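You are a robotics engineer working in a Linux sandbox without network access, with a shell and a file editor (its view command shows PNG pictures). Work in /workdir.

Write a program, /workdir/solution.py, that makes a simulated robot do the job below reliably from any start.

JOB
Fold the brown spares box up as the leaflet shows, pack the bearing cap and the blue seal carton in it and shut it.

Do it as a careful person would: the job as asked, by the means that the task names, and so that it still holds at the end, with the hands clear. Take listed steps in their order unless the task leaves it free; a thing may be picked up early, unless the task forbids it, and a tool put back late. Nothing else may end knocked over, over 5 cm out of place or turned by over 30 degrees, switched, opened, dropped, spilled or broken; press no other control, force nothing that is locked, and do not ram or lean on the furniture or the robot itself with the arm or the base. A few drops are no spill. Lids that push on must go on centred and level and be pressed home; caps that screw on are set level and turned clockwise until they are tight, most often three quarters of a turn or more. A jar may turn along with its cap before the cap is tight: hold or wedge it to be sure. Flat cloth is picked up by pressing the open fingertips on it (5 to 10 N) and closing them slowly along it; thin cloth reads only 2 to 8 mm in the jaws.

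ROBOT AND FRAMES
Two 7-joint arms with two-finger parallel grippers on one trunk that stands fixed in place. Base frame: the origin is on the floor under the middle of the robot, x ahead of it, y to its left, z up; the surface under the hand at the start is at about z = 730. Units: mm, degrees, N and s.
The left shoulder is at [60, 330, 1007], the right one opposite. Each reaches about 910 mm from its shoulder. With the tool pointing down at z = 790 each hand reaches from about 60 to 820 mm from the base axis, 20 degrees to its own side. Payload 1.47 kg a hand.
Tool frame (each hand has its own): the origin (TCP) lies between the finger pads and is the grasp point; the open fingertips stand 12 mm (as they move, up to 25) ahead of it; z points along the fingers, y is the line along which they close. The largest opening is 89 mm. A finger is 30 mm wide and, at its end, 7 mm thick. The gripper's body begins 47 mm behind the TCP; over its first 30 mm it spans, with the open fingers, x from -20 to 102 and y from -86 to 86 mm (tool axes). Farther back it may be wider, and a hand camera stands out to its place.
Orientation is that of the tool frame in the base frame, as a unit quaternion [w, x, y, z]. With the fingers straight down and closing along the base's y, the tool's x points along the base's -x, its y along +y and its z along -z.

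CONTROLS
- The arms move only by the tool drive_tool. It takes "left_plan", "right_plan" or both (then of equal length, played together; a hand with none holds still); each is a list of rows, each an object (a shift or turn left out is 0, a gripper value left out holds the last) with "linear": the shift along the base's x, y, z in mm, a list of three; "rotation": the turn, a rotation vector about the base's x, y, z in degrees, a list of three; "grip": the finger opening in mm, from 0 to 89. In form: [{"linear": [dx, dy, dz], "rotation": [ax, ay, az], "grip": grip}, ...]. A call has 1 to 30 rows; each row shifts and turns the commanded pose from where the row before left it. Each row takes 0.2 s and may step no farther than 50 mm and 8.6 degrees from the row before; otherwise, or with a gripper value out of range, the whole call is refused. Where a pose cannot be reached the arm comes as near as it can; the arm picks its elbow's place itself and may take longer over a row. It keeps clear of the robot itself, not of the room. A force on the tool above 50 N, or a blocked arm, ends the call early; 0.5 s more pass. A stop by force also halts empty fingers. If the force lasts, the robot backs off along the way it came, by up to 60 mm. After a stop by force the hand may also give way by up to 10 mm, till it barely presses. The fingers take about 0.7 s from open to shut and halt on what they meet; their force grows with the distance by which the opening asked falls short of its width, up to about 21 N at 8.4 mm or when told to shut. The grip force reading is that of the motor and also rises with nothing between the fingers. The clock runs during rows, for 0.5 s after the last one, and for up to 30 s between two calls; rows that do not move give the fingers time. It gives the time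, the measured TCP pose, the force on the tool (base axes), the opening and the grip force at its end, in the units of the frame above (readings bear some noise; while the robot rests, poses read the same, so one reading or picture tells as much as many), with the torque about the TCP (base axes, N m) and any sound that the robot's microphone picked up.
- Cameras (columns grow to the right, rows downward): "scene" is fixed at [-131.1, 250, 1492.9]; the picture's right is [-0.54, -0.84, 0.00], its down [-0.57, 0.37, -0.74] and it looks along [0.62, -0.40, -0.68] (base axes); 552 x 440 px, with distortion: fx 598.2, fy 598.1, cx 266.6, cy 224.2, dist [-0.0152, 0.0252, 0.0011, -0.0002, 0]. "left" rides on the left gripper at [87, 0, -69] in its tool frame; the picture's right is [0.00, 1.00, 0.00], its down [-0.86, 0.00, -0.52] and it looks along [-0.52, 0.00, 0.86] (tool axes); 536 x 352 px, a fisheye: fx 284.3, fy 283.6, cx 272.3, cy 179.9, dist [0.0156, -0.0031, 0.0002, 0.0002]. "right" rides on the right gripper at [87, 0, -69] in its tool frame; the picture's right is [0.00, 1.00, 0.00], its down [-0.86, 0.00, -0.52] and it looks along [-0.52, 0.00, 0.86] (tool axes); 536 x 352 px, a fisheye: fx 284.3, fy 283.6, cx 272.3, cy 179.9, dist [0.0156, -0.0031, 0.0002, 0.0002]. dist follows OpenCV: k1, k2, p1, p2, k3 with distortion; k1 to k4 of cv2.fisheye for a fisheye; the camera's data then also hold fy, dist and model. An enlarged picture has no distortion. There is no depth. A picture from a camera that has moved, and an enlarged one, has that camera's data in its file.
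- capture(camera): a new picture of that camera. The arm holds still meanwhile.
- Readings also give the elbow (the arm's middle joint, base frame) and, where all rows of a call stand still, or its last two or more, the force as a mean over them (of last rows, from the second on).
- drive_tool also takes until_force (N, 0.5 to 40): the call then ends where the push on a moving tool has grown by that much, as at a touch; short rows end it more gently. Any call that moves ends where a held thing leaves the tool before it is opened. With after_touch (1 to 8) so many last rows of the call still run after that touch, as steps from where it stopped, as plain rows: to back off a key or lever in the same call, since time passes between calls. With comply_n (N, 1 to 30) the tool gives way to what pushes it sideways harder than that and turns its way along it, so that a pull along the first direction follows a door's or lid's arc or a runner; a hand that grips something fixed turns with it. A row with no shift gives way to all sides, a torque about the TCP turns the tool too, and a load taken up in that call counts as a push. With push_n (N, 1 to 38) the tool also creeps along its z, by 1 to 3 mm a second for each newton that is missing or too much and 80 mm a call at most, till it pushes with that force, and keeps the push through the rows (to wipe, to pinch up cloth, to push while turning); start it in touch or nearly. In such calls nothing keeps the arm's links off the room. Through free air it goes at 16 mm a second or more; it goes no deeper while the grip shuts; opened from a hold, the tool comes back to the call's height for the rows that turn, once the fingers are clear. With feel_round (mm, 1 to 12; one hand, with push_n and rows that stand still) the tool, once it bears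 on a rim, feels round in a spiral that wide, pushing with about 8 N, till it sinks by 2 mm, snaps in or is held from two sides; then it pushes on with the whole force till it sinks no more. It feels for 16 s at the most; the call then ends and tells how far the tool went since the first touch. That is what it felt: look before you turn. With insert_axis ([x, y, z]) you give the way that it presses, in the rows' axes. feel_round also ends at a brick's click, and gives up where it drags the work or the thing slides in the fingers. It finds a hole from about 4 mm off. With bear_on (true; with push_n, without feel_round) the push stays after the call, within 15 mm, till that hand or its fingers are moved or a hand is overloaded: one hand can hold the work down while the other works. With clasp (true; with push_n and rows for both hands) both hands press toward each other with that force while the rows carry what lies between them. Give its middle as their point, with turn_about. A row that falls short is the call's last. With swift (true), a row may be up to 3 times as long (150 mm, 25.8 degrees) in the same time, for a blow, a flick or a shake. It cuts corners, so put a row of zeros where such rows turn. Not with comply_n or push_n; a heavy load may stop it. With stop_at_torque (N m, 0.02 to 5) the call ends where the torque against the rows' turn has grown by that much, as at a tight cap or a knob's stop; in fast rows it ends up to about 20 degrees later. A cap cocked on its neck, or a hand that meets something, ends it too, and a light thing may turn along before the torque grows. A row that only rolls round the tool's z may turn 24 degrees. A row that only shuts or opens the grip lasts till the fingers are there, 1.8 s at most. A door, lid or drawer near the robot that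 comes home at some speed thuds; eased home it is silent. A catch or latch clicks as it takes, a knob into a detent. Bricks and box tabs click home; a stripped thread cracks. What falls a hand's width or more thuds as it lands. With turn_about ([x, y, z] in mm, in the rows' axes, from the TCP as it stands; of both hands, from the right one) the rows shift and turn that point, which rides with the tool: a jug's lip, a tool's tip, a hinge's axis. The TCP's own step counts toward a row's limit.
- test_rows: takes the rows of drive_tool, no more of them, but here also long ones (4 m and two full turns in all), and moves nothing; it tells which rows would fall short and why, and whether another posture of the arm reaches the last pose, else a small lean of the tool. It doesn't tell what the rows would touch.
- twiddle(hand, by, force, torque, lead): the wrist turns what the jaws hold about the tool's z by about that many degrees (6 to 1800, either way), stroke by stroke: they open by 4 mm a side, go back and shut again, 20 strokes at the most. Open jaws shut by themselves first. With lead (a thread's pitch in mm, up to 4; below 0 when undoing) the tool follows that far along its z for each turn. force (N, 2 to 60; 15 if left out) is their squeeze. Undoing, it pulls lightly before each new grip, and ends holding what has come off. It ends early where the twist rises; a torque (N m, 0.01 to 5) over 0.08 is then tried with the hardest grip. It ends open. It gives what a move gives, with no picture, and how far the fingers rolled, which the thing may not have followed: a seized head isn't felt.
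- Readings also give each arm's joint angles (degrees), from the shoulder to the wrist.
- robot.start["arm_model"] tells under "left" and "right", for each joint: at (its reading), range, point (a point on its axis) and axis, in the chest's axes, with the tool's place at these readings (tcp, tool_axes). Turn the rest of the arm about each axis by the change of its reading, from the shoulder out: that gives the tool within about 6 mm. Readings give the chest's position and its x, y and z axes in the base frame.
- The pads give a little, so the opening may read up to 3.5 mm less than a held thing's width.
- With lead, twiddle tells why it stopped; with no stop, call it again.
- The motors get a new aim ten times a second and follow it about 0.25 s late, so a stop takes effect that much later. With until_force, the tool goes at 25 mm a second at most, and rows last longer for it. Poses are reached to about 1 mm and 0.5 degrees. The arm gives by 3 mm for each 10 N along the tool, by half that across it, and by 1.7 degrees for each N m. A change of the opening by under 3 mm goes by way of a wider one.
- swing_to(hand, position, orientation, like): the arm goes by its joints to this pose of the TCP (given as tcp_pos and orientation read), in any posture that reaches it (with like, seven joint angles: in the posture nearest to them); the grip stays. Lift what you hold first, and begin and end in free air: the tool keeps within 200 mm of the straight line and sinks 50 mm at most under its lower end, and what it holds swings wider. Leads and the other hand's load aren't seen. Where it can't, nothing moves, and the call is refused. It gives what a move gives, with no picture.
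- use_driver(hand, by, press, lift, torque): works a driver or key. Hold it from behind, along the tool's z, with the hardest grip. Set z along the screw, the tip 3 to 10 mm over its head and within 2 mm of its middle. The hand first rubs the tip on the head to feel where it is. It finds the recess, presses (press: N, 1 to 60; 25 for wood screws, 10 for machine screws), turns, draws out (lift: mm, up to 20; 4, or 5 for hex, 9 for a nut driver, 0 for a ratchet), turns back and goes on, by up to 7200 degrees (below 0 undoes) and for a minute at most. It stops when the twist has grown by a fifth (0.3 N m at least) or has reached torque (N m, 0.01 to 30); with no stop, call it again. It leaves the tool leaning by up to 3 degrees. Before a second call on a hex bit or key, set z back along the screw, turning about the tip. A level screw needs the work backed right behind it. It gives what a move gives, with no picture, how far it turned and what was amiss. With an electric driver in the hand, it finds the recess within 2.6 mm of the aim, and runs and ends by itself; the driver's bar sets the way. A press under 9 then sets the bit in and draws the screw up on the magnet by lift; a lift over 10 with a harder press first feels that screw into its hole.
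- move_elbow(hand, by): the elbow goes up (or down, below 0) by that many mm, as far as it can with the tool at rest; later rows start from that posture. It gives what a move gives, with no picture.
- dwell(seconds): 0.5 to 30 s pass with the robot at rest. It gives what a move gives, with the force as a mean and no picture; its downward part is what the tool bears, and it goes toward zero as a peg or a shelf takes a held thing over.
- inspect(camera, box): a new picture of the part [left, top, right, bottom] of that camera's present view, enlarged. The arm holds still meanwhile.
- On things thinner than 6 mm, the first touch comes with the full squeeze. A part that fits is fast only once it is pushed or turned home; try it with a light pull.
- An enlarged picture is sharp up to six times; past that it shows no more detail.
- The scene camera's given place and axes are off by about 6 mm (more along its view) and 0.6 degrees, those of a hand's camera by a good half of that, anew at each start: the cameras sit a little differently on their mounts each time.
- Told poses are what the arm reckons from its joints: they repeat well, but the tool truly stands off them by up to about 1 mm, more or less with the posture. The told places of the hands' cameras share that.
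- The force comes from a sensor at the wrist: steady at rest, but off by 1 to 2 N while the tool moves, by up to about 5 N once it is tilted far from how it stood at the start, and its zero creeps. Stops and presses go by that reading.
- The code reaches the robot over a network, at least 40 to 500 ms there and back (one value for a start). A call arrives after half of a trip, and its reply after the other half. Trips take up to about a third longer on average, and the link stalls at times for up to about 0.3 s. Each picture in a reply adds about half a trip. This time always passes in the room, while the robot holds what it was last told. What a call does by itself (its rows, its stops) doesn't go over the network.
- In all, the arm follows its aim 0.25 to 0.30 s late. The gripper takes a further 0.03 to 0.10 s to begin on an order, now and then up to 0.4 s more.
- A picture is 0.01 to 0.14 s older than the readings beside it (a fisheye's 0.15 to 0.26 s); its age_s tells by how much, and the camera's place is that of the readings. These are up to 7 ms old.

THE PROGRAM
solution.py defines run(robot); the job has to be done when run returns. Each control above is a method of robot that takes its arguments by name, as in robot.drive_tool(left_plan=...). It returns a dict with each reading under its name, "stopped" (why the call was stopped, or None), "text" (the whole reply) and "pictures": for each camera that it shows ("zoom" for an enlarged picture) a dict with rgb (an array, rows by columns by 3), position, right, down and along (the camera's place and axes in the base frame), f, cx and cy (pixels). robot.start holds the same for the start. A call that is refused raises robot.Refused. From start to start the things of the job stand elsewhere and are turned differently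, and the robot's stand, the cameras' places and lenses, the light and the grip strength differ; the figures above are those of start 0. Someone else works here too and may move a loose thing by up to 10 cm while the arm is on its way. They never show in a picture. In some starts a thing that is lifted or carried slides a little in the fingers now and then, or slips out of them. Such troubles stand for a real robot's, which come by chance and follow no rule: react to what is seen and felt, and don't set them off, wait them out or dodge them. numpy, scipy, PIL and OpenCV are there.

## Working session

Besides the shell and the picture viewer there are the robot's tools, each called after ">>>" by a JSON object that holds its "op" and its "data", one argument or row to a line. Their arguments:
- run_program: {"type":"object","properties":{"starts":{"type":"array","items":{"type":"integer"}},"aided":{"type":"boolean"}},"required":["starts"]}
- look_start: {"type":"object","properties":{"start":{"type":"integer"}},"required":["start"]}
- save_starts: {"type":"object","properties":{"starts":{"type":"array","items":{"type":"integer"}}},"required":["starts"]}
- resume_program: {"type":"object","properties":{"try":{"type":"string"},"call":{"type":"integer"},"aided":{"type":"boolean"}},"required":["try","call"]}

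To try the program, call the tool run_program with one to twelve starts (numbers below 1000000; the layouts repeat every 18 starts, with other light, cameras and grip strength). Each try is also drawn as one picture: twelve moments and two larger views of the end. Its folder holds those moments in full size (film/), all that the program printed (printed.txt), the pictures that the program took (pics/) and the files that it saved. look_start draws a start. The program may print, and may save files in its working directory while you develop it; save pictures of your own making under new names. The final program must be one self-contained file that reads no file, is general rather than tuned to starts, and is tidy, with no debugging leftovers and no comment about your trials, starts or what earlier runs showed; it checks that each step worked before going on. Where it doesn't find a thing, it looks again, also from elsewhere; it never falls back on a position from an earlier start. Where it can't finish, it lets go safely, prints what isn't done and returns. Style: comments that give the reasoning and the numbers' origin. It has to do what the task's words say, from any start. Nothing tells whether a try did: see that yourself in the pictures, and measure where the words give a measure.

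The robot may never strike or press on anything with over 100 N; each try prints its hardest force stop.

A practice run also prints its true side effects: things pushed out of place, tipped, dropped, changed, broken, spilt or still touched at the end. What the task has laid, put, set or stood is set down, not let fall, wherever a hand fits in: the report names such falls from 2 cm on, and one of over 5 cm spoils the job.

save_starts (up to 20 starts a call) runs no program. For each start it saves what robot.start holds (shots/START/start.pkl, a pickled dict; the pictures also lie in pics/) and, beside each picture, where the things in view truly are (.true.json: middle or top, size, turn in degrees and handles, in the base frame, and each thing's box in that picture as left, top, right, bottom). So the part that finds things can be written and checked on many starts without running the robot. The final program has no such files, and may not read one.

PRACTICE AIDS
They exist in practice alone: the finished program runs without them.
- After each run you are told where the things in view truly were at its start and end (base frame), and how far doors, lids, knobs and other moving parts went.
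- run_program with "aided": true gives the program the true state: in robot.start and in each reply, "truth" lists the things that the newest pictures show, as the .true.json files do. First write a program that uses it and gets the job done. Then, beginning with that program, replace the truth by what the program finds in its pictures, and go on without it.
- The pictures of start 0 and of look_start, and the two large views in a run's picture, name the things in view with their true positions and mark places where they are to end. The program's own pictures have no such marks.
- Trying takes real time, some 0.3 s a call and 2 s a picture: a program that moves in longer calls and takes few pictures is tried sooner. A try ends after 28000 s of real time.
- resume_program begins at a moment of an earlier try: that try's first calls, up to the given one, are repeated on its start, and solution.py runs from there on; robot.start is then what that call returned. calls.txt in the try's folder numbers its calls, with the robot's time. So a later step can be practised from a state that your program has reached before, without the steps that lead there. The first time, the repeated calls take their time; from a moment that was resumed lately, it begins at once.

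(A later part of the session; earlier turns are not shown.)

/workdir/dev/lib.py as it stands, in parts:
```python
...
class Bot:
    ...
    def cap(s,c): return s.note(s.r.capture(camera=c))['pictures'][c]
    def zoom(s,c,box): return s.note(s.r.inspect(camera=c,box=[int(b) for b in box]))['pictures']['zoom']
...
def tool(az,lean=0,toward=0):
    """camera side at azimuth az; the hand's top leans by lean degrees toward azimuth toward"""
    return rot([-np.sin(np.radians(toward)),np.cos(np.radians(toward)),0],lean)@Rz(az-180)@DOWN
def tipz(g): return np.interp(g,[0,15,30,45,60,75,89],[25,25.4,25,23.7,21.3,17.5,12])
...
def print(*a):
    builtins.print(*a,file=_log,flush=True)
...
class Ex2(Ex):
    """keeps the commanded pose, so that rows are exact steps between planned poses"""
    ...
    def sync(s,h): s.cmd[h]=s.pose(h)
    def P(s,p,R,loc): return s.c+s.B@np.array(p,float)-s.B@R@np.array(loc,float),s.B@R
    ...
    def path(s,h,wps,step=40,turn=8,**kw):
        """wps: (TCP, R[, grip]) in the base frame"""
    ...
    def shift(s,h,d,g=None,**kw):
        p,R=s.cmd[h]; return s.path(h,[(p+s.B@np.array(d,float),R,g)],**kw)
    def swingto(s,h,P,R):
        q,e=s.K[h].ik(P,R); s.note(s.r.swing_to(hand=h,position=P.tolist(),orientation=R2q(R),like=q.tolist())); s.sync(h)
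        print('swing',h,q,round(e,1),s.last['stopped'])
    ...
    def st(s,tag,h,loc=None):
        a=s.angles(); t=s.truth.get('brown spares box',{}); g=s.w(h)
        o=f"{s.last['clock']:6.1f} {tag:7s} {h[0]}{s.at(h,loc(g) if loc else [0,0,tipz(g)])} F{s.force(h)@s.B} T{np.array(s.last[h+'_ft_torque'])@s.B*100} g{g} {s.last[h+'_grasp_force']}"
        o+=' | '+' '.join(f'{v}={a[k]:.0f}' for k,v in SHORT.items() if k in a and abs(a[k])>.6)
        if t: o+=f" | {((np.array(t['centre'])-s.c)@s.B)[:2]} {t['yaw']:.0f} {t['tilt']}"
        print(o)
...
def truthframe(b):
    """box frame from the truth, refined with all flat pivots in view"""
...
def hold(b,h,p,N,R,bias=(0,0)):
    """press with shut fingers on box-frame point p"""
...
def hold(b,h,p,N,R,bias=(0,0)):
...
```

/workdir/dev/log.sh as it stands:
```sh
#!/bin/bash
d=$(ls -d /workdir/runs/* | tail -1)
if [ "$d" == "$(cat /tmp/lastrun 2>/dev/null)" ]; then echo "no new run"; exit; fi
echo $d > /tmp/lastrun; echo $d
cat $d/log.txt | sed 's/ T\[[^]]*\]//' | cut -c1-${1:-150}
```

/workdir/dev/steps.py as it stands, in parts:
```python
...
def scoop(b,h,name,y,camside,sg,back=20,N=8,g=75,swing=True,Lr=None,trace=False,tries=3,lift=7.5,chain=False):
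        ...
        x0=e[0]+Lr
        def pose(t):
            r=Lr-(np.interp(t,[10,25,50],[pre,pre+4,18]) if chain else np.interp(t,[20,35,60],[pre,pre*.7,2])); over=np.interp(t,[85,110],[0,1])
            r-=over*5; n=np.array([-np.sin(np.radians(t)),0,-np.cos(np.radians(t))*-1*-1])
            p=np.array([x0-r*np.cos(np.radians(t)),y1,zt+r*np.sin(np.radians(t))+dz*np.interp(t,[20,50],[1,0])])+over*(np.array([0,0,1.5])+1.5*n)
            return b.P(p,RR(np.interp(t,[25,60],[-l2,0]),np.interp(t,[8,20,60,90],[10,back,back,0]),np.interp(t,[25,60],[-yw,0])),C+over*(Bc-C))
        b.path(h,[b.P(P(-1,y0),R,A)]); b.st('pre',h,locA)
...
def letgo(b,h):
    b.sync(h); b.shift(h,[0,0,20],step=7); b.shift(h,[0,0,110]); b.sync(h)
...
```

View /workdir/runs/032_start9/my.png

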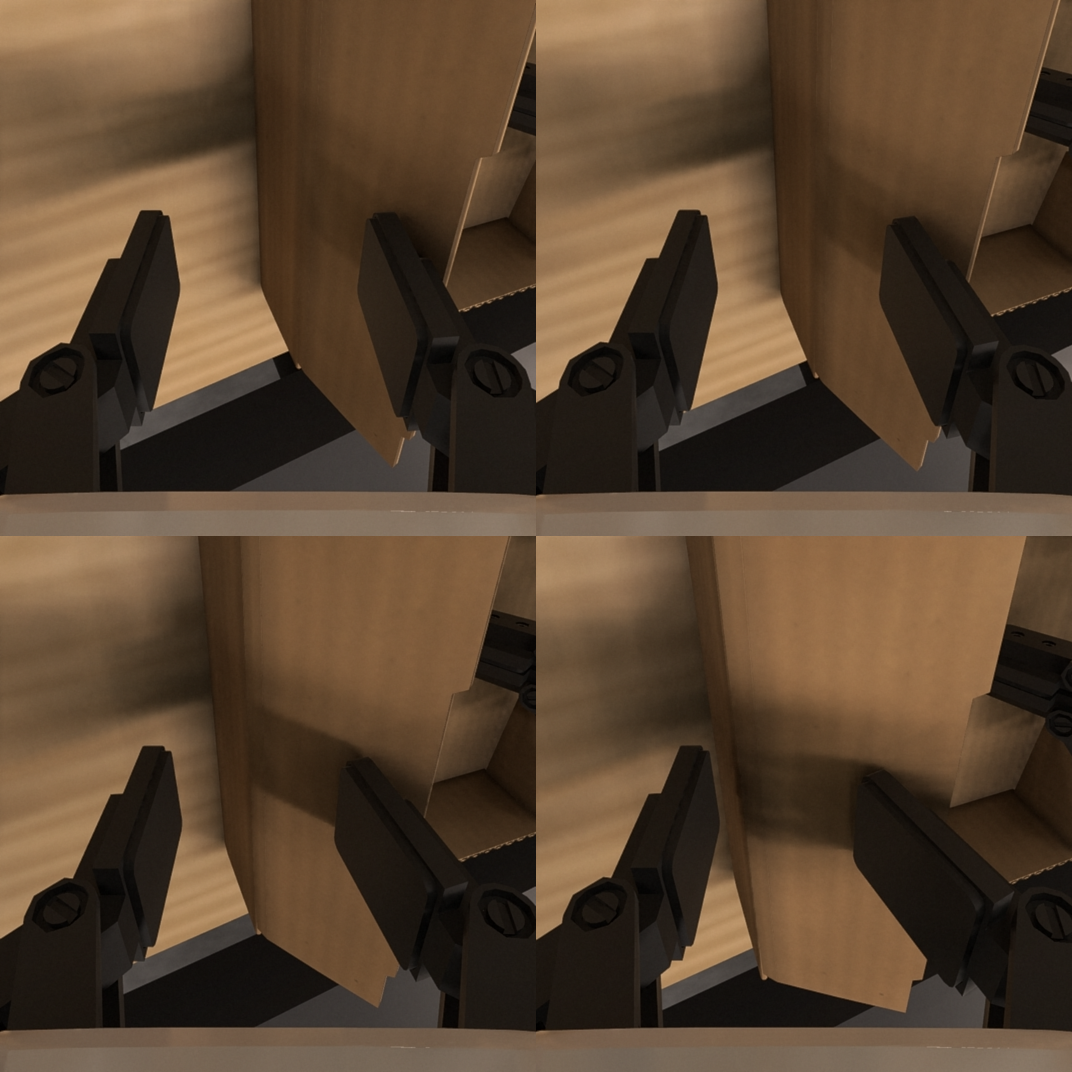

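```bash
cd /workdir
cat >> dev/steps.py <<'EOF'
def snd(r):
    k=[(k,r[k]) for k in r if 'sound' in k or 'hear' in k or 'micro' in k]
    if k: print(k)
def front3(b,h,az=0):
    b.c,b.B=truthframe(b); f=1 if az==0 else -1
    def W(y,z,lean,g,s=1): return (*b.P([0,y,z],tool(az,lean,90),[0,s*f*g/2,tipz(g)]),g)
    arc=lambda cy,cz,r,t:(cy+r*np.cos(np.radians(t)),cz+r*np.sin(np.radians(t)))
    segs=[[W(*arc(86.6,1.5,91,t),l,g,-1) for t,l,g in ((50,20,75),(58,16,68),(65,12,61),(72,8,54),(79,4,47),(86,0,40),(93,0,34))],
      [W(*arc(86,54,39,t),0,g,-1) for t,g in ((108,30),(120,30),(132,30),(144,26),(156,22))],
      [W(*arc(84,54,39,t),0,g,-1) for t,g in ((168,16),(178,10),(184,4),(186,0))],
      [W(43,50,-7,0),W(42,50,-14,0)],
      [W(42,50,-14,g) for g in range(6,61,6)],
      [W(42,50,l,60) for l in (-6,2,10,18)],
      [W(*arc(80,53,41,t),l,g) for t,l,g in ((192,18,56),(202,16,52))],
      [W(*arc(80,53,41,t),l,g) for t,l,g in ((213,12,46),(225,8,40))],
      [W(57,22,4,33),W(63,21,2,27)],[W(69,20,0,21),W(74,20,0,15)],[W(79,20,0,8)],[W(83.3,20,0,0)]]
    loc=lambda g:[0,f*g/2,tipz(g)]; ims=[]
    for s in segs:
        r=b.path(h,s,step=15); b.st('roll',h,loc); snd(r); ims.append(b.cap(h)['rgb'][100:,100:436])
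    from PIL import Image
    Image.fromarray(np.vstack([np.hstack(ims[i:i+4]) for i in (0,4,8)])).save('my.png')
    b.shift(h,[0,0,0],g=30); b.shift(h,[0,0,100]); b.st('off',h)
EOF
cat > solution.py <<'EOF'
import sys; sys.path.insert(0,'/workdir/dev')
from steps import *
def run(robot):
    b=Ex2(robot); b.cap('scene'); h='left'
    front3(b,h); b.cap('scene'); b.cap('left')
EOF
```

```text
(no output)
```

>>> {"op": "resume_program", "data": {
  "try": "031_start9",
  "call": 96,
  "aided": true
}}

```text
start 9: the program ran to its end; ended at 240 s after 29 calls; force stops 0; side effects: spares box is still touched; picture: runs/033_start9/film.png
truly, at the start (base frame, mm): brown spares box middle [441.0, -4.0, 731.0], turned 171.0 degrees; bearing cap middle [689.0, 107.0, 742.0], turned -1.0 degrees; brown spares box inside top [441.0, -5.0, 733.0], turned 171.0 degrees; blue seal carton middle [508.0, 283.0, 741.0], turned 109.0 degrees; brown spares box back wall middle [423.0, -115.0, 731.0], turned to -0.0 degrees (shut 90.0, open 0.0); brown spares box left back ear middle [549.0, -134.0, 731.0], turned to 0.0 degrees (shut 90.0, open 0.0); brown spares box lid middle [406.0, -220.0, 731.0], turned to 0.0 degrees (shut 90.0, open 0.0); brown spares box left side middle [567.0, -24.0, 731.0], turned to 0.0 degrees (shut 90.0, open 0.0); brown spares box left lid wing middle [521.0, -242.0, 731.0], turned to 0.0 degrees (shut 90.0, open 0.0); brown spares box right back ear middle [298.0, -94.0, 731.0], turned to 0.0 degrees (shut 90.0, open 0.0); brown spares box right lid wing middle [290.0, -205.0, 731.0], turned to 0.0 degrees (shut 90.0, open 0.0); brown spares box right side middle [315.0, 16.0, 731.0], turned to 0.0 degrees (shut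 90.0, open 0.0); brown spares box inner wall middle [468.0, 164.0, 731.0], turned to -0.0 degrees (shut 90.0, open 0.0); brown spares box wall top middle [463.0, 136.0, 731.0], turned to -0.0 degrees (shut 90.0, open 0.0); brown spares box front wall middle [459.0, 107.0, 731.0], turned to -0.0 degrees (shut 90.0, open 0.0); brown spares box lid flap middle [390.0, -321.0, 731.0], turned to 0.0 degrees (shut 90.0, open 0.0)
truly, at the end (base frame, mm): brown spares box middle [438.0, -2.0, 731.0], turned 171.0 degrees; bearing cap middle [689.0, 107.0, 742.0], turned -1.0 degrees; brown spares box inside top [438.0, -4.0, 733.0], turned 171.0 degrees; blue seal carton middle [508.0, 283.0, 741.0], turned 109.0 degrees; brown spares box back wall middle [421.0, -113.0, 731.0], turned to 0.2 degrees (shut 90.0, open 0.0); brown spares box inner wall middle [452.0, 94.0, 792.0], turned to 36.6 degrees (shut 90.0, open 0.0); brown spares box left back ear middle [500.0, -98.0, 760.0], turned to 84.8 degrees (shut 90.0, open 0.0); brown spares box right back ear middle [352.0, -76.0, 758.0], turned to 85.3 degrees (shut 90.0, open 0.0); brown spares box left side middle [541.0, -18.0, 757.0], turned to 83.8 degrees (shut 90.0, open 0.0); brown spares box wall top middle [456.0, 115.0, 774.0], turned to 56.5 degrees (shut 90.0, open 0.0); brown spares box right side middle [337.0, 13.0, 757.0], turned to 87.5 degrees (shut 90.0, open 0.0); brown spares box front wall middle [453.0, 100.0, 751.0], turned to 50.4 degrees (shut 90.0, open 0.0); brown spares box left front ear middle [525.0, 71.0, 760.0], turned to 85.3 degrees (shut 90.0, open 0.0); brown spares box right front ear middle [378.0, 92.0, 758.0], turned to 87.2 degrees (shut 90.0, open 0.0); brown spares box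 lid middle [405.0, -219.0, 732.0], turned to -0.2 degrees (shut 90.0, open 0.0); brown spares box left lid wing middle [520.0, -240.0, 732.0], turned to 0.0 degrees (shut 90.0, open 0.0)
truly, parts that move: brown spares box back wall turns from 90 (shut) to 0 (open) degrees: -0 at the start, -0 to 0.2 on the way, 0.2 at the end; brown spares box left back ear turns from 90 (shut) to 0 (open) degrees: 0 at the start, 0 to 84.9 on the way, 84.8 at the end; brown spares box lid turns from 90 (shut) to 0 (open) degrees: 0 at the start, -0.2 to 0 on the way, -0.2 at the end; brown spares box left side turns from 90 (shut) to 0 (open) degrees: 0 at the start, 0 to 92 on the way, 83.8 at the end; brown spares box left lid wing turns from 90 (shut) to 0 (open) degrees: 0 at the start, 0 to 0 on the way, 0 at the end; brown spares box right back ear turns from 90 (shut) to 0 (open) degrees: 0 at the start, 0 to 85.4 on the way, 85.3 at the end; brown spares box right lid wing turns from 90 (shut) to 0 (open) degrees: 0 at the start, 0 to 0 on the way, 0 at the end; brown spares box right side turns from 90 (shut) to 0 (open) degrees: 0 at the start, 0 to 92 on the way, 87.5 at the end
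```

```bash
cd /workdir && dev/log.sh 200
```

```text
/workdir/runs/033_start9
213 roll l[-0.7 45.7 92.3] F[-0.6 1.5 0.2] g34.5 o[-1 -1 29]|Ls=83 Rs=87 LF=90 RF=90 LB=85 RB=85 fw=90 wt=6 iw=6|[0 0] 171
215 roll l[-0.3 27.4 70.7] F[-1.2 2. 3.6] g22.0 o[-1 -1 28]|Ls=83 Rs=87 LF=96 RF=99 LB=85 RB=85 fw=91 wt=52 iw=13|[0 0] 171
217 roll l[ 0.7 42.4 51.8] F[ 0.3 -1.1 3.5] g0.0 o[-1 -1 28]|Ls=88 Rs=88 LF=92 RF=90 LB=85 RB=85 fw=86 wt=86 iw=12|[0 0] 171
218 roll l[ 2.8 44. 53.7] F[-2.1 10.6 10.5] g0.0 o[-1 -5 26]|Ls=88 Rs=88 LF=89 RF=89 LB=85 RB=85 fw=85 wt=88 iw=9|[0 0] 171
222 roll l[-0.3 38.8 49.9] F[-1. -1.4 2. ] g60.3 o[-1 -1 29]|Ls=89 Rs=89 LF=90 RF=89 LB=85 RB=85 fw=87 wt=90 iw=8|[0 0] 171
224 roll l[-0.5 39.8 50.4] F[-0.2 0.1 2. ] g60.3 o[-1 0 28]|Ls=89 Rs=89 LF=89 RF=89 LB=85 RB=85 fw=86 wt=90 iw=8|[0 0] 171
226 roll l[-0.3 39.5 38.4] F[ 0.3 -0.2 3.1] g52.5 o[-1 0 28]|Ls=90 Rs=90 LF=90 RF=90 LB=85 RB=85 fw=88 wt=97 iw=13|[0 0] 171
  STOP stopped in row 2 (left hand): the held thing left the tool; the commanded pose is now the measured o
228 roll l[ 0.5 48.3 26.5] F[ 1. -0.6 0.9] g41.2 o[-1 -1 28]|Ls=90 Rs=90 LF=90 RF=90 LB=85 RB=85 fw=88 wt=97 iw=32|[0 0] 171
230 roll l[ 0.5 61.3 21.7] F[ 1.8 -4.2 0.5] g28.1 o[-1 0 28]|Ls=90 Rs=90 LF=90 RF=90 LB=85 RB=85 fw=88 wt=97 iw=51|[0 0] 171
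232 roll l[ 0.3 68.3 20.7] F[ 0.3 -4.9 1.1] g20.9 o[-1 0 28]|Ls=90 Rs=90 LF=90 RF=90 LB=85 RB=85 fw=89 wt=96 iw=63|[0 0] 171
234 roll l[ 0.3 68.8 20.7] F[ 2. -7.2 -0.2] g20.3 o[-1 0 29]|Ls=90 Rs=90 LF=90 RF=90 LB=85 RB=85 fw=89 wt=95 iw=65|[0 0] 171
235 roll l[ 0.3 69. 20.8] F[ 2.1 -7. -0.4] g20.3 o[-1 0 28]|Ls=90 Rs=90 LF=90 RF=90 LB=85 RB=85 fw=89 wt=95 iw=66|[0 0] 171
239 off l[ -0.3 83.4 119.3] F[ 0. -0.1 -0.3] g29.9 o[-1 0 28]|Ls=84 Rs=88 LF=85 RF=87 LB=85 RB=85 fw=50 wt=56 iw=37|[0 0] 171
```

View /workdir/runs/033_start9/my.png

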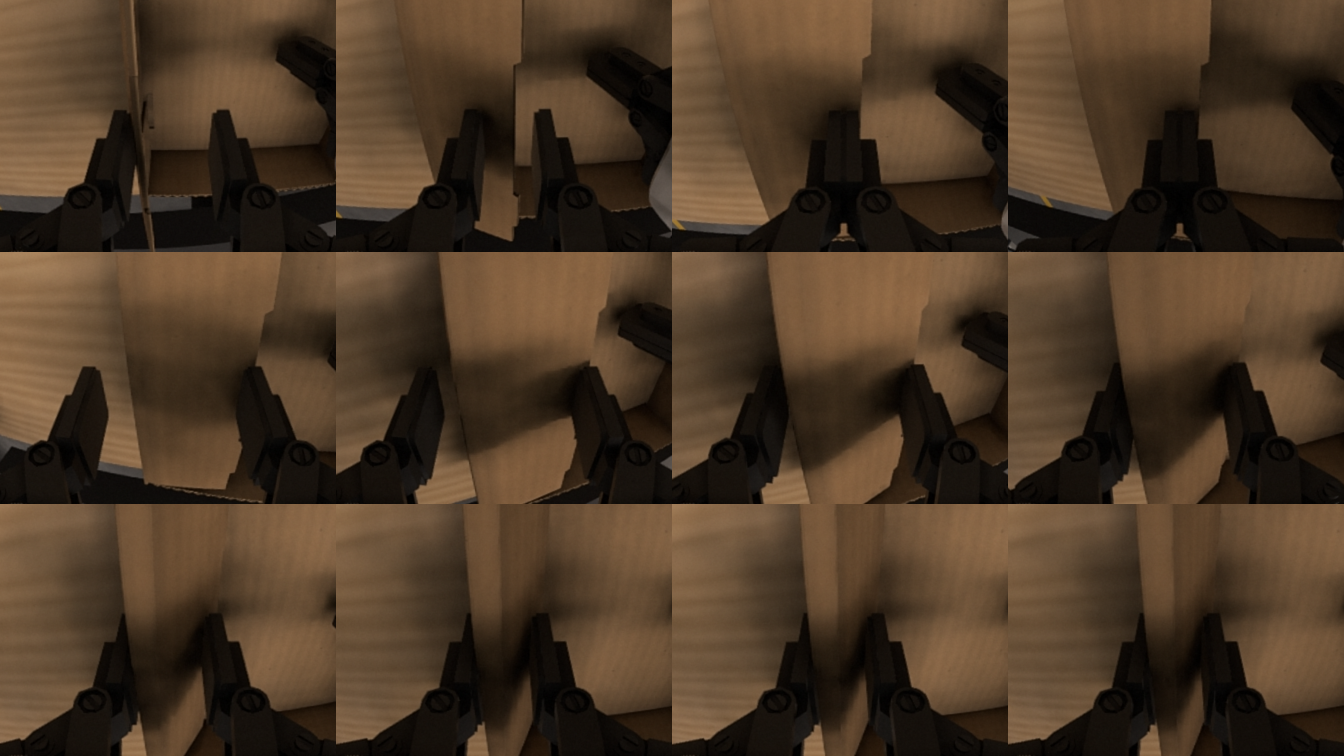

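```bash
cd /workdir && tail -12 runs/033_start9/calls.txt | tr '\n' ';'
cat > solution.py <<'EOF'
import sys; sys.path.insert(0,'/workdir/dev')
from steps import *
def run(robot):
    b=Ex2(robot); b.cap('scene'); h='left'; b.c,b.B=truthframe(b); f=1; az=0
    def W(y,z,lean,g,s=1): return (*b.P([0,y,z],tool(az,lean,90),[0,s*f*g/2,tipz(g)]),g)
    loc=lambda g:[0,f*g/2,tipz(g)]
    def st(r,t): b.st(t,h,loc); snd(r); print('   grasp',b.last['left_grasp_force'])
    st(b.path(h,[W(89,20,0,30,-1)]),'open')
    st(b.path(h,[W(89,8,0,34,-1)]),'down')
    for g in (26,20,14,8,0):
        st(b.path(h,[W(89,8,0,g,-1)[:2]+(g,)] if g>=8 else [(*b.cmd[h],0)]),'g%d'%g)
    b.zoom(h,[130,130,410,340])
    for i in range(3): st(b.shift(h,[0,0,2]),'up')
    b.zoom(h,[130,130,410,340])
    for i in range(3): st(b.shift(h,[0,-4,0]),'in')
    for i in range(6): st(b.shift(h,[0,4,0]),'out')
    b.shift(h,[0,-12,0],g=30); b.shift(h,[0,0,100]); b.st('off',h)
EOF
```

```text
114 229.5 s drive_tool;115 229.8 s capture;116 231.7 s drive_tool;117 232.0 s capture;118 233.7 s drive_tool;119 234.0 s capture;120 235.1 s drive_tool;121 235.4 s capture;122 237.8 s drive_tool;123 239.3 s drive_tool;124 239.6 s capture;125 240.0 s capture;
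```

>>> {"op": "resume_program", "data": {
  "try": "033_start9",
  "call": 117,
  "aided": true
}}

```text
start 9: the program ran to its end; ended at 259 s after 24 calls; force stops 0; side effects: spares box is still touched; picture: runs/034_start9/film.png
truly, at the start (base frame, mm): brown spares box middle [441.0, -4.0, 731.0], turned 171.0 degrees; bearing cap middle [689.0, 107.0, 742.0], turned -1.0 degrees; brown spares box inside top [441.0, -5.0, 733.0], turned 171.0 degrees; blue seal carton middle [508.0, 283.0, 741.0], turned 109.0 degrees; brown spares box back wall middle [423.0, -115.0, 731.0], turned to -0.0 degrees (shut 90.0, open 0.0); brown spares box left back ear middle [549.0, -134.0, 731.0], turned to 0.0 degrees (shut 90.0, open 0.0); brown spares box lid middle [406.0, -220.0, 731.0], turned to 0.0 degrees (shut 90.0, open 0.0); brown spares box left side middle [567.0, -24.0, 731.0], turned to 0.0 degrees (shut 90.0, open 0.0); brown spares box left lid wing middle [521.0, -242.0, 731.0], turned to 0.0 degrees (shut 90.0, open 0.0); brown spares box right back ear middle [298.0, -94.0, 731.0], turned to 0.0 degrees (shut 90.0, open 0.0); brown spares box right lid wing middle [290.0, -205.0, 731.0], turned to 0.0 degrees (shut 90.0, open 0.0); brown spares box right side middle [315.0, 16.0, 731.0], turned to 0.0 degrees (shut 90.0, open 0.0); brown spares box inner wall middle [468.0, 164.0, 731.0], turned to -0.0 degrees (shut 90.0, open 0.0); brown spares box wall top middle [463.0, 136.0, 731.0], turned to -0.0 degrees (shut 90.0, open 0.0); brown spares box front wall middle [459.0, 107.0, 731.0], turned to -0.0 degrees (shut 90.0, open 0.0); brown spares box lid flap middle [390.0, -321.0, 731.0], turned to 0.0 degrees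 (shut 90.0, open 0.0)
truly, at the end (base frame, mm): brown spares box middle [438.0, 5.0, 731.0], turned 171.0 degrees; bearing cap middle [689.0, 107.0, 742.0], turned -1.0 degrees; brown spares box inside top [438.0, 3.0, 733.0], turned 171.0 degrees; blue seal carton middle [508.0, 283.0, 741.0], turned 109.0 degrees; brown spares box back wall middle [421.0, -106.0, 732.0], turned to 0.3 degrees (shut 90.0, open 0.0); brown spares box wall top middle [451.0, 87.0, 783.0], turned to 76.2 degrees (shut 90.0, open 0.0); brown spares box left back ear middle [498.0, -92.0, 758.0], turned to 84.8 degrees (shut 90.0, open 0.0); brown spares box right back ear middle [353.0, -68.0, 757.0], turned to 85.3 degrees (shut 90.0, open 0.0); brown spares box left side middle [539.0, -11.0, 757.0], turned to 88.7 degrees (shut 90.0, open 0.0); brown spares box inner wall middle [451.0, 83.0, 759.0], turned to 102.8 degrees (shut 90.0, open 0.0); brown spares box front wall middle [452.0, 90.0, 757.0], turned to 89.6 degrees (shut 90.0, open 0.0); brown spares box right side middle [338.0, 21.0, 757.0], turned to 89.5 degrees (shut 90.0, open 0.0); brown spares box left front ear middle [523.0, 76.0, 758.0], turned to 89.6 degrees (shut 90.0, open 0.0); brown spares box right front ear middle [380.0, 98.0, 757.0], turned to 89.6 degrees (shut 90.0, open 0.0); brown spares box lid middle [404.0, -212.0, 732.0], turned to -0.3 degrees (shut 90.0, open 0.0); brown spares box left lid wing middle [519.0, -234.0, 732.0], turned to 0.0 degrees (shut 90.0, open 0.0)
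truly, parts that move: brown spares box back wall turns from 90 (shut) to 0 (open) degrees: -0 at the start, -0 to 1.1 on the way, 0.3 at the end; brown spares box left back ear turns from 90 (shut) to 0 (open) degrees: 0 at the start, 0 to 84.9 on the way, 84.8 at the end; brown spares box lid turns from 90 (shut) to 0 (open) degrees: 0 at the start, -0.3 to 0 on the way, -0.3 at the end; brown spares box left side turns from 90 (shut) to 0 (open) degrees: 0 at the start, 0 to 90.2 on the way, 88.7 at the end; brown spares box left lid wing turns from 90 (shut) to 0 (open) degrees: 0 at the start, 0 to 0 on the way, 0 at the end; brown spares box right back ear turns from 90 (shut) to 0 (open) degrees: 0 at the start, 0 to 85.4 on the way, 85.3 at the end; brown spares box right lid wing turns from 90 (shut) to 0 (open) degrees: 0 at the start, 0 to 0 on the way, 0 at the end; brown spares box right side turns from 90 (shut) to 0 (open) degrees: 0 at the start, 0 to 90.2 on the way, 89.5 at the end
```

```bash
cd /workdir && dev/log.sh 200 | sed 's/LB=85 RB=85//'
```

```text
/workdir/runs/034_start9
234 open l[-0.7 61.3 19.3] F[-1.2 -1.6 1.5] g30.4 o[-1 0 28]|Ls=90 Rs=90 LF=90 RF=90  fw=88 wt=96 iw=54|[0 0] 171
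   grasp 0.8
236 down l[-0.3 56.9 7.8] F[ 1.2 -1.6 1.5] g34.8 o[-1 -1 28]|Ls=90 Rs=90 LF=90 RF=90  fw=89 wt=96 iw=56|[0 0] 171
   grasp 1.6
237 g26 l[-1.1 63.1 6.4] F[ 0.5 -4.7 -0.9] g26.7 o[-1 0 28]|Ls=90 Rs=90 LF=90 RF=90  fw=89 wt=97 iw=63|[0 0] 171
   grasp 2.5
239 g20 l[-0.9 65.3 6.8] F[ 0.4 -7.9 -0.3] g24.1 o[-1 0 28]|Ls=89 Rs=90 LF=90 RF=90  fw=89 wt=90 iw=72|[0 0] 171
   grasp 10.2
241 g14 l[-0.9 71.3 7.4] F[ 0.4 -8.2 -0.3] g18.0 o[-1 1 28]|Ls=89 Rs=90 LF=90 RF=90  fw=89 wt=77 iw=93|[0 0] 171
   grasp 11.2
242 g8 l[-1.1 78.8 7.6] F[ 0.1 -6.9 0.9] g10.7 o[-1 1 28]|Ls=89 Rs=90 LF=90 RF=90  fw=90 wt=70 iw=108|[0 0] 171
   grasp 11.8
243 g0 l[-0.9 80.4 7.3] F[ 0.2 -6.1 1.2] g9.6 o[-1 1 28]|Ls=89 Rs=90 LF=90 RF=90  fw=90 wt=71 iw=109|[0 1] 171
   grasp 17.9
244 up l[-0.9 80.5 7.3] F[ 0.7 -5.9 -1.3] g9.3 o[-1 2 27]|Ls=89 Rs=90 LF=90 RF=90  fw=90 wt=71 iw=109|[0 1] 171
   grasp 19.0
245 up l[-0.9 80.6 7.3] F[ 1.9 -6.5 -4.9] g9.3 o[-1 1 28]|Ls=89 Rs=90 LF=90 RF=90  fw=90 wt=71 iw=109|[0 1] 171
   grasp 19.0
246 up l[-1.7 80.8 8.1] F[ 3. -7.1 -9.2] g9.6 o[-1 2 28]|Ls=89 Rs=90 LF=90 RF=90  fw=90 wt=71 iw=109|[0 1] 172
   grasp 18.3
248 in l[-2. 80.9 8.5] F[ 2.6 -2.3 -8.7] g9.6 o[-1 2 29]|Ls=89 Rs=90 LF=90 RF=90  fw=90 wt=72 iw=109|[0 1] 172
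   grasp 18.5
249 in l[-1.9 80.8 8.2] F[-0.3 5.1 -7.4] g9.3 o[-1 2 28]|Ls=89 Rs=90 LF=90 RF=90  fw=90 wt=72 iw=109|[0 1] 172
   grasp 18.6
250 in l[-1.7 79.7 7.7] F[-0.7 9.5 -7. ] g9.3 o[-1 0 29]|Ls=89 Rs=90 LF=90 RF=90  fw=90 wt=72 iw=108|[0 0] 172
   grasp 18.5
251 out l[-1.8 79.4 7.6] F[-0.2 4.1 -7.6] g9.3 o[-1 0 29]|Ls=89 Rs=90 LF=90 RF=90  fw=90 wt=72 iw=108|[0 0] 172
   grasp 18.6
252 out l[-1.7 79.4 8.9] F[-2.4 -1. -9. ] g9.6 o[-2 0 30]|Ls=89 Rs=90 LF=90 RF=90  fw=90 wt=72 iw=108 bw=1|[0 0] 172
   grasp 19.1
253 out l[-1.2 79.7 10.4] F[ -0.7 -6. -10.4] g9.6 o[-1 0 30]|Ls=89 Rs=90 LF=90 RF=90  fw=90 wt=72 iw=108 bw=1|[0 0] 171
   grasp 18.6
254 out l[-0.8 81.4 10.4] F[ -0.1 -9.6 -10.5] g9.6 o[-1 3 28]|Ls=89 Rs=90 LF=90 RF=90  fw=90 wt=72 iw=109 bw=1|[0 2] 171
   grasp 18.9
255 out l[-0.8 84. 10.6] F[ 0.2 -12.6 -10.9] g9.3 o[ 0 6 27]|Ls=89 Rs=90 LF=90 RF=90  fw=90 wt=72 iw=109 bw=1|[0 4] 171
   grasp 18.8
256 out l[-1. 86.1 10.6] F[ -0. -15.1 -10.8] g9.6 o[ 0 10 26]|Ls=89 Rs=90 LF=90 RF=90  fw=90 wt=72 iw=109 bw=1|[0 7] 171
   grasp 19.0
259 off l[ -0.2 88.6 113.7] F[-0.1 -0.3 -0.2] g29.6 o[-1 8 27]|Ls=89 Rs=90 LF=90 RF=90  fw=90 wt=76 iw=103|[-1 7] 171
```

```bash
cd /workdir
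tail -2 runs/034_start9/calls.txt
python3 - <<'EOF'
s=open('/workdir/dev/steps.py').read()
s=s.replace("def pose(t):","def pose(t,g2=g):").replace("C+over*(Bc-C))","C+over*(Bc-C)+[0,f*(g2-g)/2,tipz(g2)-tipz(g)])+(g2,)")
s+='''
def sweep2(b,h,pose,locC,top,back=70):
    G=lambda t:np.interp(t,[50,120],[75,25])
    b.path(h,[pose(t,G(t)) for t in np.linspace(48,top,int((top-48)/8))]); b.st(f'th{top:.0f}',h,locC)
    b.path(h,[pose(t,25) for t in np.linspace(top,back,9)[1:]]); b.shift(h,[-8,0,0]); b.shift(h,[0,0,80]); b.st('off',h,locC)
'''
open('/workdir/dev/steps.py','w').write(s)
EOF
cat > solution.py <<'EOF'
import sys; sys.path.insert(0,'/workdir/dev')
from steps import *
def run(robot):
    b=Ex2(robot); b.cap('scene'); b.c,b.B=truthframe(b)
    letgo(b,'right'); b.swingto('right',*b.P([0,-330,170],tool(0),[0,0,25])); b.cap('scene'); b.c,b.B=truthframe(b)
    hold(b,'left',(0,-150),28,tool(90,22,90)); b.cap('scene'); h='right'
    pose,loc=scoop(b,h,'lid flap',0,-1,1); sweep2(b,h,pose,loc,176); b.cap('scene')
    pose,loc=scoop(b,h,'left lid wing',12,1,1); sweep2(b,h,pose,loc,162); b.cap('scene')
    pose,loc=scoop(b,h,'right lid wing',-12,-1,1); sweep2(b,h,pose,loc,162); b.cap('scene')
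EOF
```

```text
140 257.2 s drive_tool
141 258.7 s drive_tool
```

>>> {"op": "resume_program", "data": {
  "try": "034_start9",
  "call": 141,
  "aided": true
}}

```text
start 9: the program ran to its end; ended at 376 s after 65 calls; force stops 0; side effects: spares box lid is still touched; picture: runs/035_start9/film.png
truly, at the start (base frame, mm): brown spares box middle [441.0, -4.0, 731.0], turned 171.0 degrees; bearing cap middle [689.0, 107.0, 742.0], turned -1.0 degrees; brown spares box inside top [441.0, -5.0, 733.0], turned 171.0 degrees; blue seal carton middle [508.0, 283.0, 741.0], turned 109.0 degrees; brown spares box back wall middle [423.0, -115.0, 731.0], turned to -0.0 degrees (shut 90.0, open 0.0); brown spares box left back ear middle [549.0, -134.0, 731.0], turned to 0.0 degrees (shut 90.0, open 0.0); brown spares box lid middle [406.0, -220.0, 731.0], turned to 0.0 degrees (shut 90.0, open 0.0); brown spares box left side middle [567.0, -24.0, 731.0], turned to 0.0 degrees (shut 90.0, open 0.0); brown spares box left lid wing middle [521.0, -242.0, 731.0], turned to 0.0 degrees (shut 90.0, open 0.0); brown spares box right back ear middle [298.0, -94.0, 731.0], turned to 0.0 degrees (shut 90.0, open 0.0); brown spares box right lid wing middle [290.0, -205.0, 731.0], turned to 0.0 degrees (shut 90.0, open 0.0); brown spares box right side middle [315.0, 16.0, 731.0], turned to 0.0 degrees (shut 90.0, open 0.0); brown spares box inner wall middle [468.0, 164.0, 731.0], turned to -0.0 degrees (shut 90.0, open 0.0); brown spares box wall top middle [463.0, 136.0, 731.0], turned to -0.0 degrees (shut 90.0, open 0.0); brown spares box front wall middle [459.0, 107.0, 731.0], turned to -0.0 degrees (shut 90.0, open 0.0); brown spares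 box lid flap middle [390.0, -321.0, 731.0], turned to 0.0 degrees (shut 90.0, open 0.0)
truly, at the end (base frame, mm): brown spares box middle [438.0, 0.0, 731.0], turned 171.0 degrees; bearing cap middle [689.0, 107.0, 742.0], turned -1.0 degrees; brown spares box inside top [437.0, -2.0, 733.0], turned 171.0 degrees; blue seal carton middle [508.0, 283.0, 741.0], turned 109.0 degrees; brown spares box back wall middle [420.0, -111.0, 731.0], turned to -0.0 degrees (shut 90.0, open 0.0); brown spares box lid middle [403.0, -217.0, 731.0], turned to 0.0 degrees (shut 90.0, open 0.0); brown spares box right back ear middle [351.0, -73.0, 758.0], turned to 85.2 degrees (shut 90.0, open 0.0); brown spares box left back ear middle [497.0, -97.0, 758.0], turned to 84.7 degrees (shut 90.0, open 0.0); brown spares box left lid wing middle [501.0, -236.0, 751.0], turned to 81.0 degrees (shut 90.0, open 0.0); brown spares box lid flap middle [390.0, -297.0, 753.0], turned to 89.4 degrees (shut 90.0, open 0.0); brown spares box right lid wing middle [287.0, -202.0, 732.0], turned to 0.4 degrees (shut 90.0, open 0.0); brown spares box right side middle [337.0, 16.0, 757.0], turned to 88.9 degrees (shut 90.0, open 0.0); brown spares box left side middle [538.0, -17.0, 757.0], turned to 88.6 degrees (shut 90.0, open 0.0); brown spares box inner wall middle [450.0, 78.0, 759.0], turned to 101.2 degrees (shut 90.0, open 0.0); brown spares box wall top middle [451.0, 82.0, 783.0], turned to 77.8 degrees (shut 90.0, open 0.0); brown spares box front wall middle [451.0, 85.0, 757.0], turned to 89.6 degrees (shut 90.0, open 0.0)
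truly, parts that move: brown spares box back wall turns from 90 (shut) to 0 (open) degrees: -0 at the start, -0.2 to 1.1 on the way, -0 at the end; brown spares box left back ear turns from 90 (shut) to 0 (open) degrees: 0 at the start, 0 to 84.8 on the way, 84.7 at the end; brown spares box lid turns from 90 (shut) to 0 (open) degrees: 0 at the start, -0.3 to 0.2 on the way, 0 at the end; brown spares box left side turns from 90 (shut) to 0 (open) degrees: 0 at the start, 0 to 90.1 on the way, 88.6 at the end; brown spares box left lid wing turns from 90 (shut) to 0 (open) degrees: 0 at the start, 0 to 157.3 on the way, 81 at the end; brown spares box right back ear turns from 90 (shut) to 0 (open) degrees: 0 at the start, 0 to 85.3 on the way, 85.2 at the end; brown spares box right lid wing turns from 90 (shut) to 0 (open) degrees: 0 at the start, -0.3 to 0.4 on the way, 0.4 at the end; brown spares box right side turns from 90 (shut) to 0 (open) degrees: 0 at the start, 0 to 90.2 on the way, 88.9 at the end
```

```bash
cd /workdir && dev/log.sh 200 | sed 's/Ls=.*LB=8. RB=8.//'
```

```text
/workdir/runs/035_start9
swing right [  1.5 -25.3   0.  148.5   0.   56.8  10.5] 0.0 None
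swing left [ 50.1  21.2   0.1 109.4  27.4  37.7 111. ] 0.0 None
274 hold l[ 1.8 -151.6 1.9] F[-8.4 6.8 28.1] g0.0 o[0 0 1]| fw=90 wt=77 iw=102|[ 1 -2] 171
276 hold l[ 1.7 -151.7 1.9] F[-1.7 -0.5 28.9] g0.0 o[0 0 1]| fw=90 wt=77 iw=102|[ 1 -2] 171
scoop lid flap 1 20
swing right [  4.3 -24.    0.1 157.3   2.4  41.1  16.2] 0.0 None
top 3.5 table 0.4 True
287 edge r[-42.4 15.3 0.9] F[-1.4 -0.6 0.6] g75.7 o[ 0 2 29]| fw=90 wt=78 iw=101|[301 0] 171
288 pre r[-41.9 15.2 -0.4] F[-10.1 1. 6. ] g77.7 o[ 0 2 29]| fw=90 wt=78 iw=101|[301 0] 171
dz 1.5
293 lift r[-32.2 -16.2 26.1] F[-6.4 1.3 1. ] g76.3 o[ 2 1 28]| fw=90 wt=78 iw=101 fl=36|[303 1] 171
297 th176 r[ 40. -16.4 22.6] F[-1.4 2.1 8.2] g25.2 o[ 2 1 28]| fw=90 wt=78 iw=101 fl=172|[303 1] 171
302 off r[-20.9 -15.9 127.6] F[0.5 0.7 0.5] g24.9 o[ 2 2 28]| fw=90 wt=78 iw=101 fl=90|[303 1] 171
scoop left lid wing 1 20
swing right [ 11.2   4.1  -0.1 126.5  -4.9  53.9 108.2] 0.0 None
top 3.7 table 0.8 True
314 edge r[-42.9 -2. 1.5] F[-2. 0.4 1.1] g75.1 o[ 2 -2 28]| fw=90 wt=78 iw=101 Lw=1 fl=90|[ 97 -232] 171
315 pre r[-42.2 -2.3 1.4] F[-8.7 2.2 0.4] g76.3 o[ 2 -2 28]| fw=90 wt=78 iw=101 Lw=2 fl=90|[ 97 -232] 171
dz -1.8
321 lift r[-33.7 29. 26.5] F[-6.4 2. -0.2] g76.3 o[ 2 -1 28]| fw=90 wt=78 iw=101 Lw=36 fl=89|[ 96 -232] 171
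324 th162 r[35.8 26.3 31.3] F[-2.6 -0.6 3.5] g25.2 o[ 2 -1 28]| fw=90 wt=78 iw=101 Lw=157 fl=89|[ 96 -232] 171
329 off r[-22. 27.5 127.5] F[-0.1 0.5 0.6] g24.9 o[ 2 -1 28]| fw=90 wt=78 iw=101 Lw=81 fl=89|[ 96 -232] 171
scoop right lid wing 1 20
swing right [ 27.3 -36.1  -0.1 163.6  -7.3  53.5 135.7] 0.0 None
top 3.9 table 0.1 False
339 level r[-49.6 2.4 1.4] F[ 0.4 -0. 0.9] g74.8 o[-2 1 28]| fw=90 wt=78 iw=101 Lw=81 fl=89|[ 97 232] 171
341 edge r[-41.7 2.3 2.7] F[-0.1 -1.3 4.4] g75.1 o[-2 1 28]| fw=90 wt=78 iw=101 Lw=81 fl=89|[ 97 232] 171
342 pre r[-39.4 2.1 1.3] F[-8.1 -3.7 14.3] g78.3 o[-2 1 28]| fw=90 wt=78 iw=101 Lw=81 fl=89|[ 97 232] 171
dz 3.4
348 lift r[-28.6 -27.8 27.7] F[-0.1 0.7 0.7] g75.1 o[-2 1 28]| fw=90 wt=78 iw=101 Lw=81 fl=89|[ 97 231] 171
top 3.9 table -0.8 False
354 level r[-46.8 3. 1.8] F[0.3 0.1 0.8] g75.1 o[-2 1 28]| fw=90 wt=78 iw=101 Lw=81 fl=89|[ 97 231] 171
356 edge r[-42.5 2. 1.8] F[-0.4 0. 1. ] g75.7 o[-2 1 28]| fw=90 wt=78 iw=101 Lw=81 fl=89|[ 97 231] 171
356 pre r[-41.4 1.8 0.6] F[-9.8 -0.5 3.7] g78.0 o[-1 0 27]| fw=90 wt=78 iw=101 Lw=81 fl=89|[ 97 232] 171
dz 0.6
362 lift r[-27.3 -30. 24.1] F[-0.5 0.5 1. ] g75.1 o[-1 0 27]| fw=90 wt=78 iw=101 Lw=81 fl=89|[ 97 232] 171
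   !! right hand out of reach, approached as far as the arm can row 1 (row 1: joint 3, 5 at its end (1 is at the shoulder); short by 4.0 mm and 5.0 degrees)
top 3.9 table -5.2 False
366 level r[-31.3 0.2 0.9] F[ 0.2 -0.6 2.6] g76.3 o[-1 1 27]| fw=90 wt=78 iw=101 Lw=81 fl=89|[ 97 231] 171
368 edge r[-30.4 0.7 1.8] F[-0.2 0.8 2.8] g76.3 o[-1 0 28]| fw=90 wt=78 iw=101 Lw=81 fl=89|[ 97 231] 171
369 pre r[-25.8 1.3 0.3] F[-0.8 -2.2 4.6] g76.3 o[-1 1 28]| fw=90 wt=78 iw=101 Lw=81 fl=89|[ 97 231] 171
dz 1.2
   !! right hand out of reach, approached as far as the arm can row 3 (row 3: joint 3, 5 at its end (1 is at the shoulder); short by 2.0 mm and 5.0 degrees)
371 lift r[-27.2 -27.6 7.7] F[ 0.3 -0. 3. ] g76.0 o[-1 1 27]| fw=90 wt=78 iw=101 Lw=81 fl=89|[ 97 231] 171
  STOP stopped in row 4 (right hand): the arm was blocked; the commanded pose is now the measured one
372 th162 r[-16.2 -28.5 18.6] F[-0. 0.1 0.8] g57.7 o[-1 0 1]| fw=90 wt=78 iw=101 Lw=81 fl=89|[ 99 234] 171
   !! right hand out of reach, approached as far as the arm can row 2 (row 2: joint 3, 5 at its end (1 is at the shoulder); short by 13.0 mm and 4.0 degrees)
376 off r[ 27.2 -29.3 113.3] F[-0.2 -0.2 0.8] g24.4 o[0 0 2]| fw=90 wt=78 iw=101 Lw=81 fl=89|[ 99 234] 171
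```

```bash
cd /workdir && grep capture runs/035_start9/calls.txt | tail -5
cat > solution.py <<'EOF'
import sys; sys.path.insert(0,'/workdir/dev')
from steps import *
def run(robot):
    b=Ex2(robot); b.cap('scene'); b.c,b.B=truthframe(b); h='left'
    letgo(b,h); L=[0,0,25]; b.swingto(h,*b.P([0,83,130],tool(0),L))
    b.path(h,[(*b.P([0,83,130],tool(0),L),40),b.P([0,83,20],tool(0),L)]); b.shift(h,[0,0,0],g=0); b.st('grip',h)
    b.shift(h,[25,100,0],step=15); b.st('drag',h); b.shift(h,[0,0,0],g=40); b.sync(h); b.shift(h,[0,0,110]); b.cap('scene'); b.c,b.B=truthframe(b)
    hold(b,'left',(0,-150),28,tool(90,22,90)); b.cap('scene'); h='right'
    pose,loc=scoop(b,h,'right lid wing',-12,-1,1); sweep2(b,h,pose,loc,162); b.cap('scene')
    b.c,b.B=truthframe(b); letgo(b,'left'); hold(b,'left',(0,30),28,tool(90,25,90)); b.cap('scene')
EOF
```

```text
146 265.2 s capture
152 276.1 s capture
165 302.2 s capture
178 329.2 s capture
206 376.2 s capture
```

>>> {"op": "resume_program", "data": {
  "try": "035_start9",
  "call": 178,
  "aided": true
}}

```text
start 9: the program ran to its end; ended at 396 s after 37 calls; force stops 0; side effects: spares box is still touched; picture: runs/036_start9/film.png
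truly, at the start (base frame, mm): brown spares box middle [441.0, -4.0, 731.0], turned 171.0 degrees; bearing cap middle [689.0, 107.0, 742.0], turned -1.0 degrees; brown spares box inside top [441.0, -5.0, 733.0], turned 171.0 degrees; blue seal carton middle [508.0, 283.0, 741.0], turned 109.0 degrees; brown spares box back wall middle [423.0, -115.0, 731.0], turned to -0.0 degrees (shut 90.0, open 0.0); brown spares box left back ear middle [549.0, -134.0, 731.0], turned to 0.0 degrees (shut 90.0, open 0.0); brown spares box lid middle [406.0, -220.0, 731.0], turned to 0.0 degrees (shut 90.0, open 0.0); brown spares box left side middle [567.0, -24.0, 731.0], turned to 0.0 degrees (shut 90.0, open 0.0); brown spares box left lid wing middle [521.0, -242.0, 731.0], turned to 0.0 degrees (shut 90.0, open 0.0); brown spares box right back ear middle [298.0, -94.0, 731.0], turned to 0.0 degrees (shut 90.0, open 0.0); brown spares box right lid wing middle [290.0, -205.0, 731.0], turned to 0.0 degrees (shut 90.0, open 0.0); brown spares box right side middle [315.0, 16.0, 731.0], turned to 0.0 degrees (shut 90.0, open 0.0); brown spares box inner wall middle [468.0, 164.0, 731.0], turned to -0.0 degrees (shut 90.0, open 0.0); brown spares box wall top middle [463.0, 136.0, 731.0], turned to -0.0 degrees (shut 90.0, open 0.0); brown spares box front wall middle [459.0, 107.0, 731.0], turned to -0.0 degrees (shut 90.0, open 0.0); brown spares box lid flap middle [390.0, -321.0, 731.0], turned to 0.0 degrees (shut 90.0, open 0.0)
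truly, at the end (base frame, mm): brown spares box middle [469.0, 95.0, 731.0], turned 171.0 degrees; bearing cap middle [689.0, 107.0, 742.0], turned -1.0 degrees; brown spares box inside top [469.0, 93.0, 733.0], turned 171.0 degrees; blue seal carton middle [508.0, 283.0, 741.0], turned 109.0 degrees; brown spares box inner wall middle [481.0, 174.0, 759.0], turned to 100.0 degrees (shut 90.0, open 0.0); brown spares box front wall middle [482.0, 181.0, 757.0], turned to 89.5 degrees (shut 90.0, open 0.0); brown spares box wall top middle [482.0, 177.0, 783.0], turned to 79.0 degrees (shut 90.0, open 0.0); brown spares box left front ear middle [554.0, 166.0, 758.0], turned to 89.6 degrees (shut 90.0, open 0.0); brown spares box left side middle [570.0, 80.0, 757.0], turned to 88.7 degrees (shut 90.0, open 0.0); brown spares box right side middle [368.0, 110.0, 757.0], turned to 88.9 degrees (shut 90.0, open 0.0); brown spares box right lid wing middle [337.0, -110.0, 751.0], turned to 81.2 degrees (shut 90.0, open 0.0); brown spares box left back ear middle [529.0, -1.0, 758.0], turned to 84.6 degrees (shut 90.0, open 0.0); brown spares box right back ear middle [384.0, 21.0, 758.0], turned to 85.1 degrees (shut 90.0, open 0.0); brown spares box back wall middle [452.0, -16.0, 731.0], turned to 0.0 degrees (shut 90.0, open 0.0); brown spares box lid flap middle [424.0, -203.0, 753.0], turned to 89.3 degrees (shut 90.0, open 0.0); brown spares box lid middle [436.0, -122.0, 731.0], turned to -0.0 degrees (shut 90.0, open 0.0)
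truly, parts that move: brown spares box back wall turns from 90 (shut) to 0 (open) degrees: -0 at the start, -0.2 to 0.3 on the way, 0 at the end; brown spares box left back ear turns from 90 (shut) to 0 (open) degrees: 0 at the start, 0 to 84.8 on the way, 84.6 at the end; brown spares box lid turns from 90 (shut) to 0 (open) degrees: 0 at the start, -0.3 to 0.2 on the way, -0 at the end; brown spares box left side turns from 90 (shut) to 0 (open) degrees: 0 at the start, 0 to 88.7 on the way, 88.7 at the end; brown spares box left lid wing turns from 90 (shut) to 0 (open) degrees: 0 at the start, 0 to 157.3 on the way, 81 at the end; brown spares box right back ear turns from 90 (shut) to 0 (open) degrees: 0 at the start, 0 to 85.3 on the way, 85.1 at the end; brown spares box right lid wing turns from 90 (shut) to 0 (open) degrees: 0 at the start, 0 to 158 on the way, 81.2 at the end; brown spares box right side turns from 90 (shut) to 0 (open) degrees: 0 at the start, 0 to 89.5 on the way, 88.9 at the end
```

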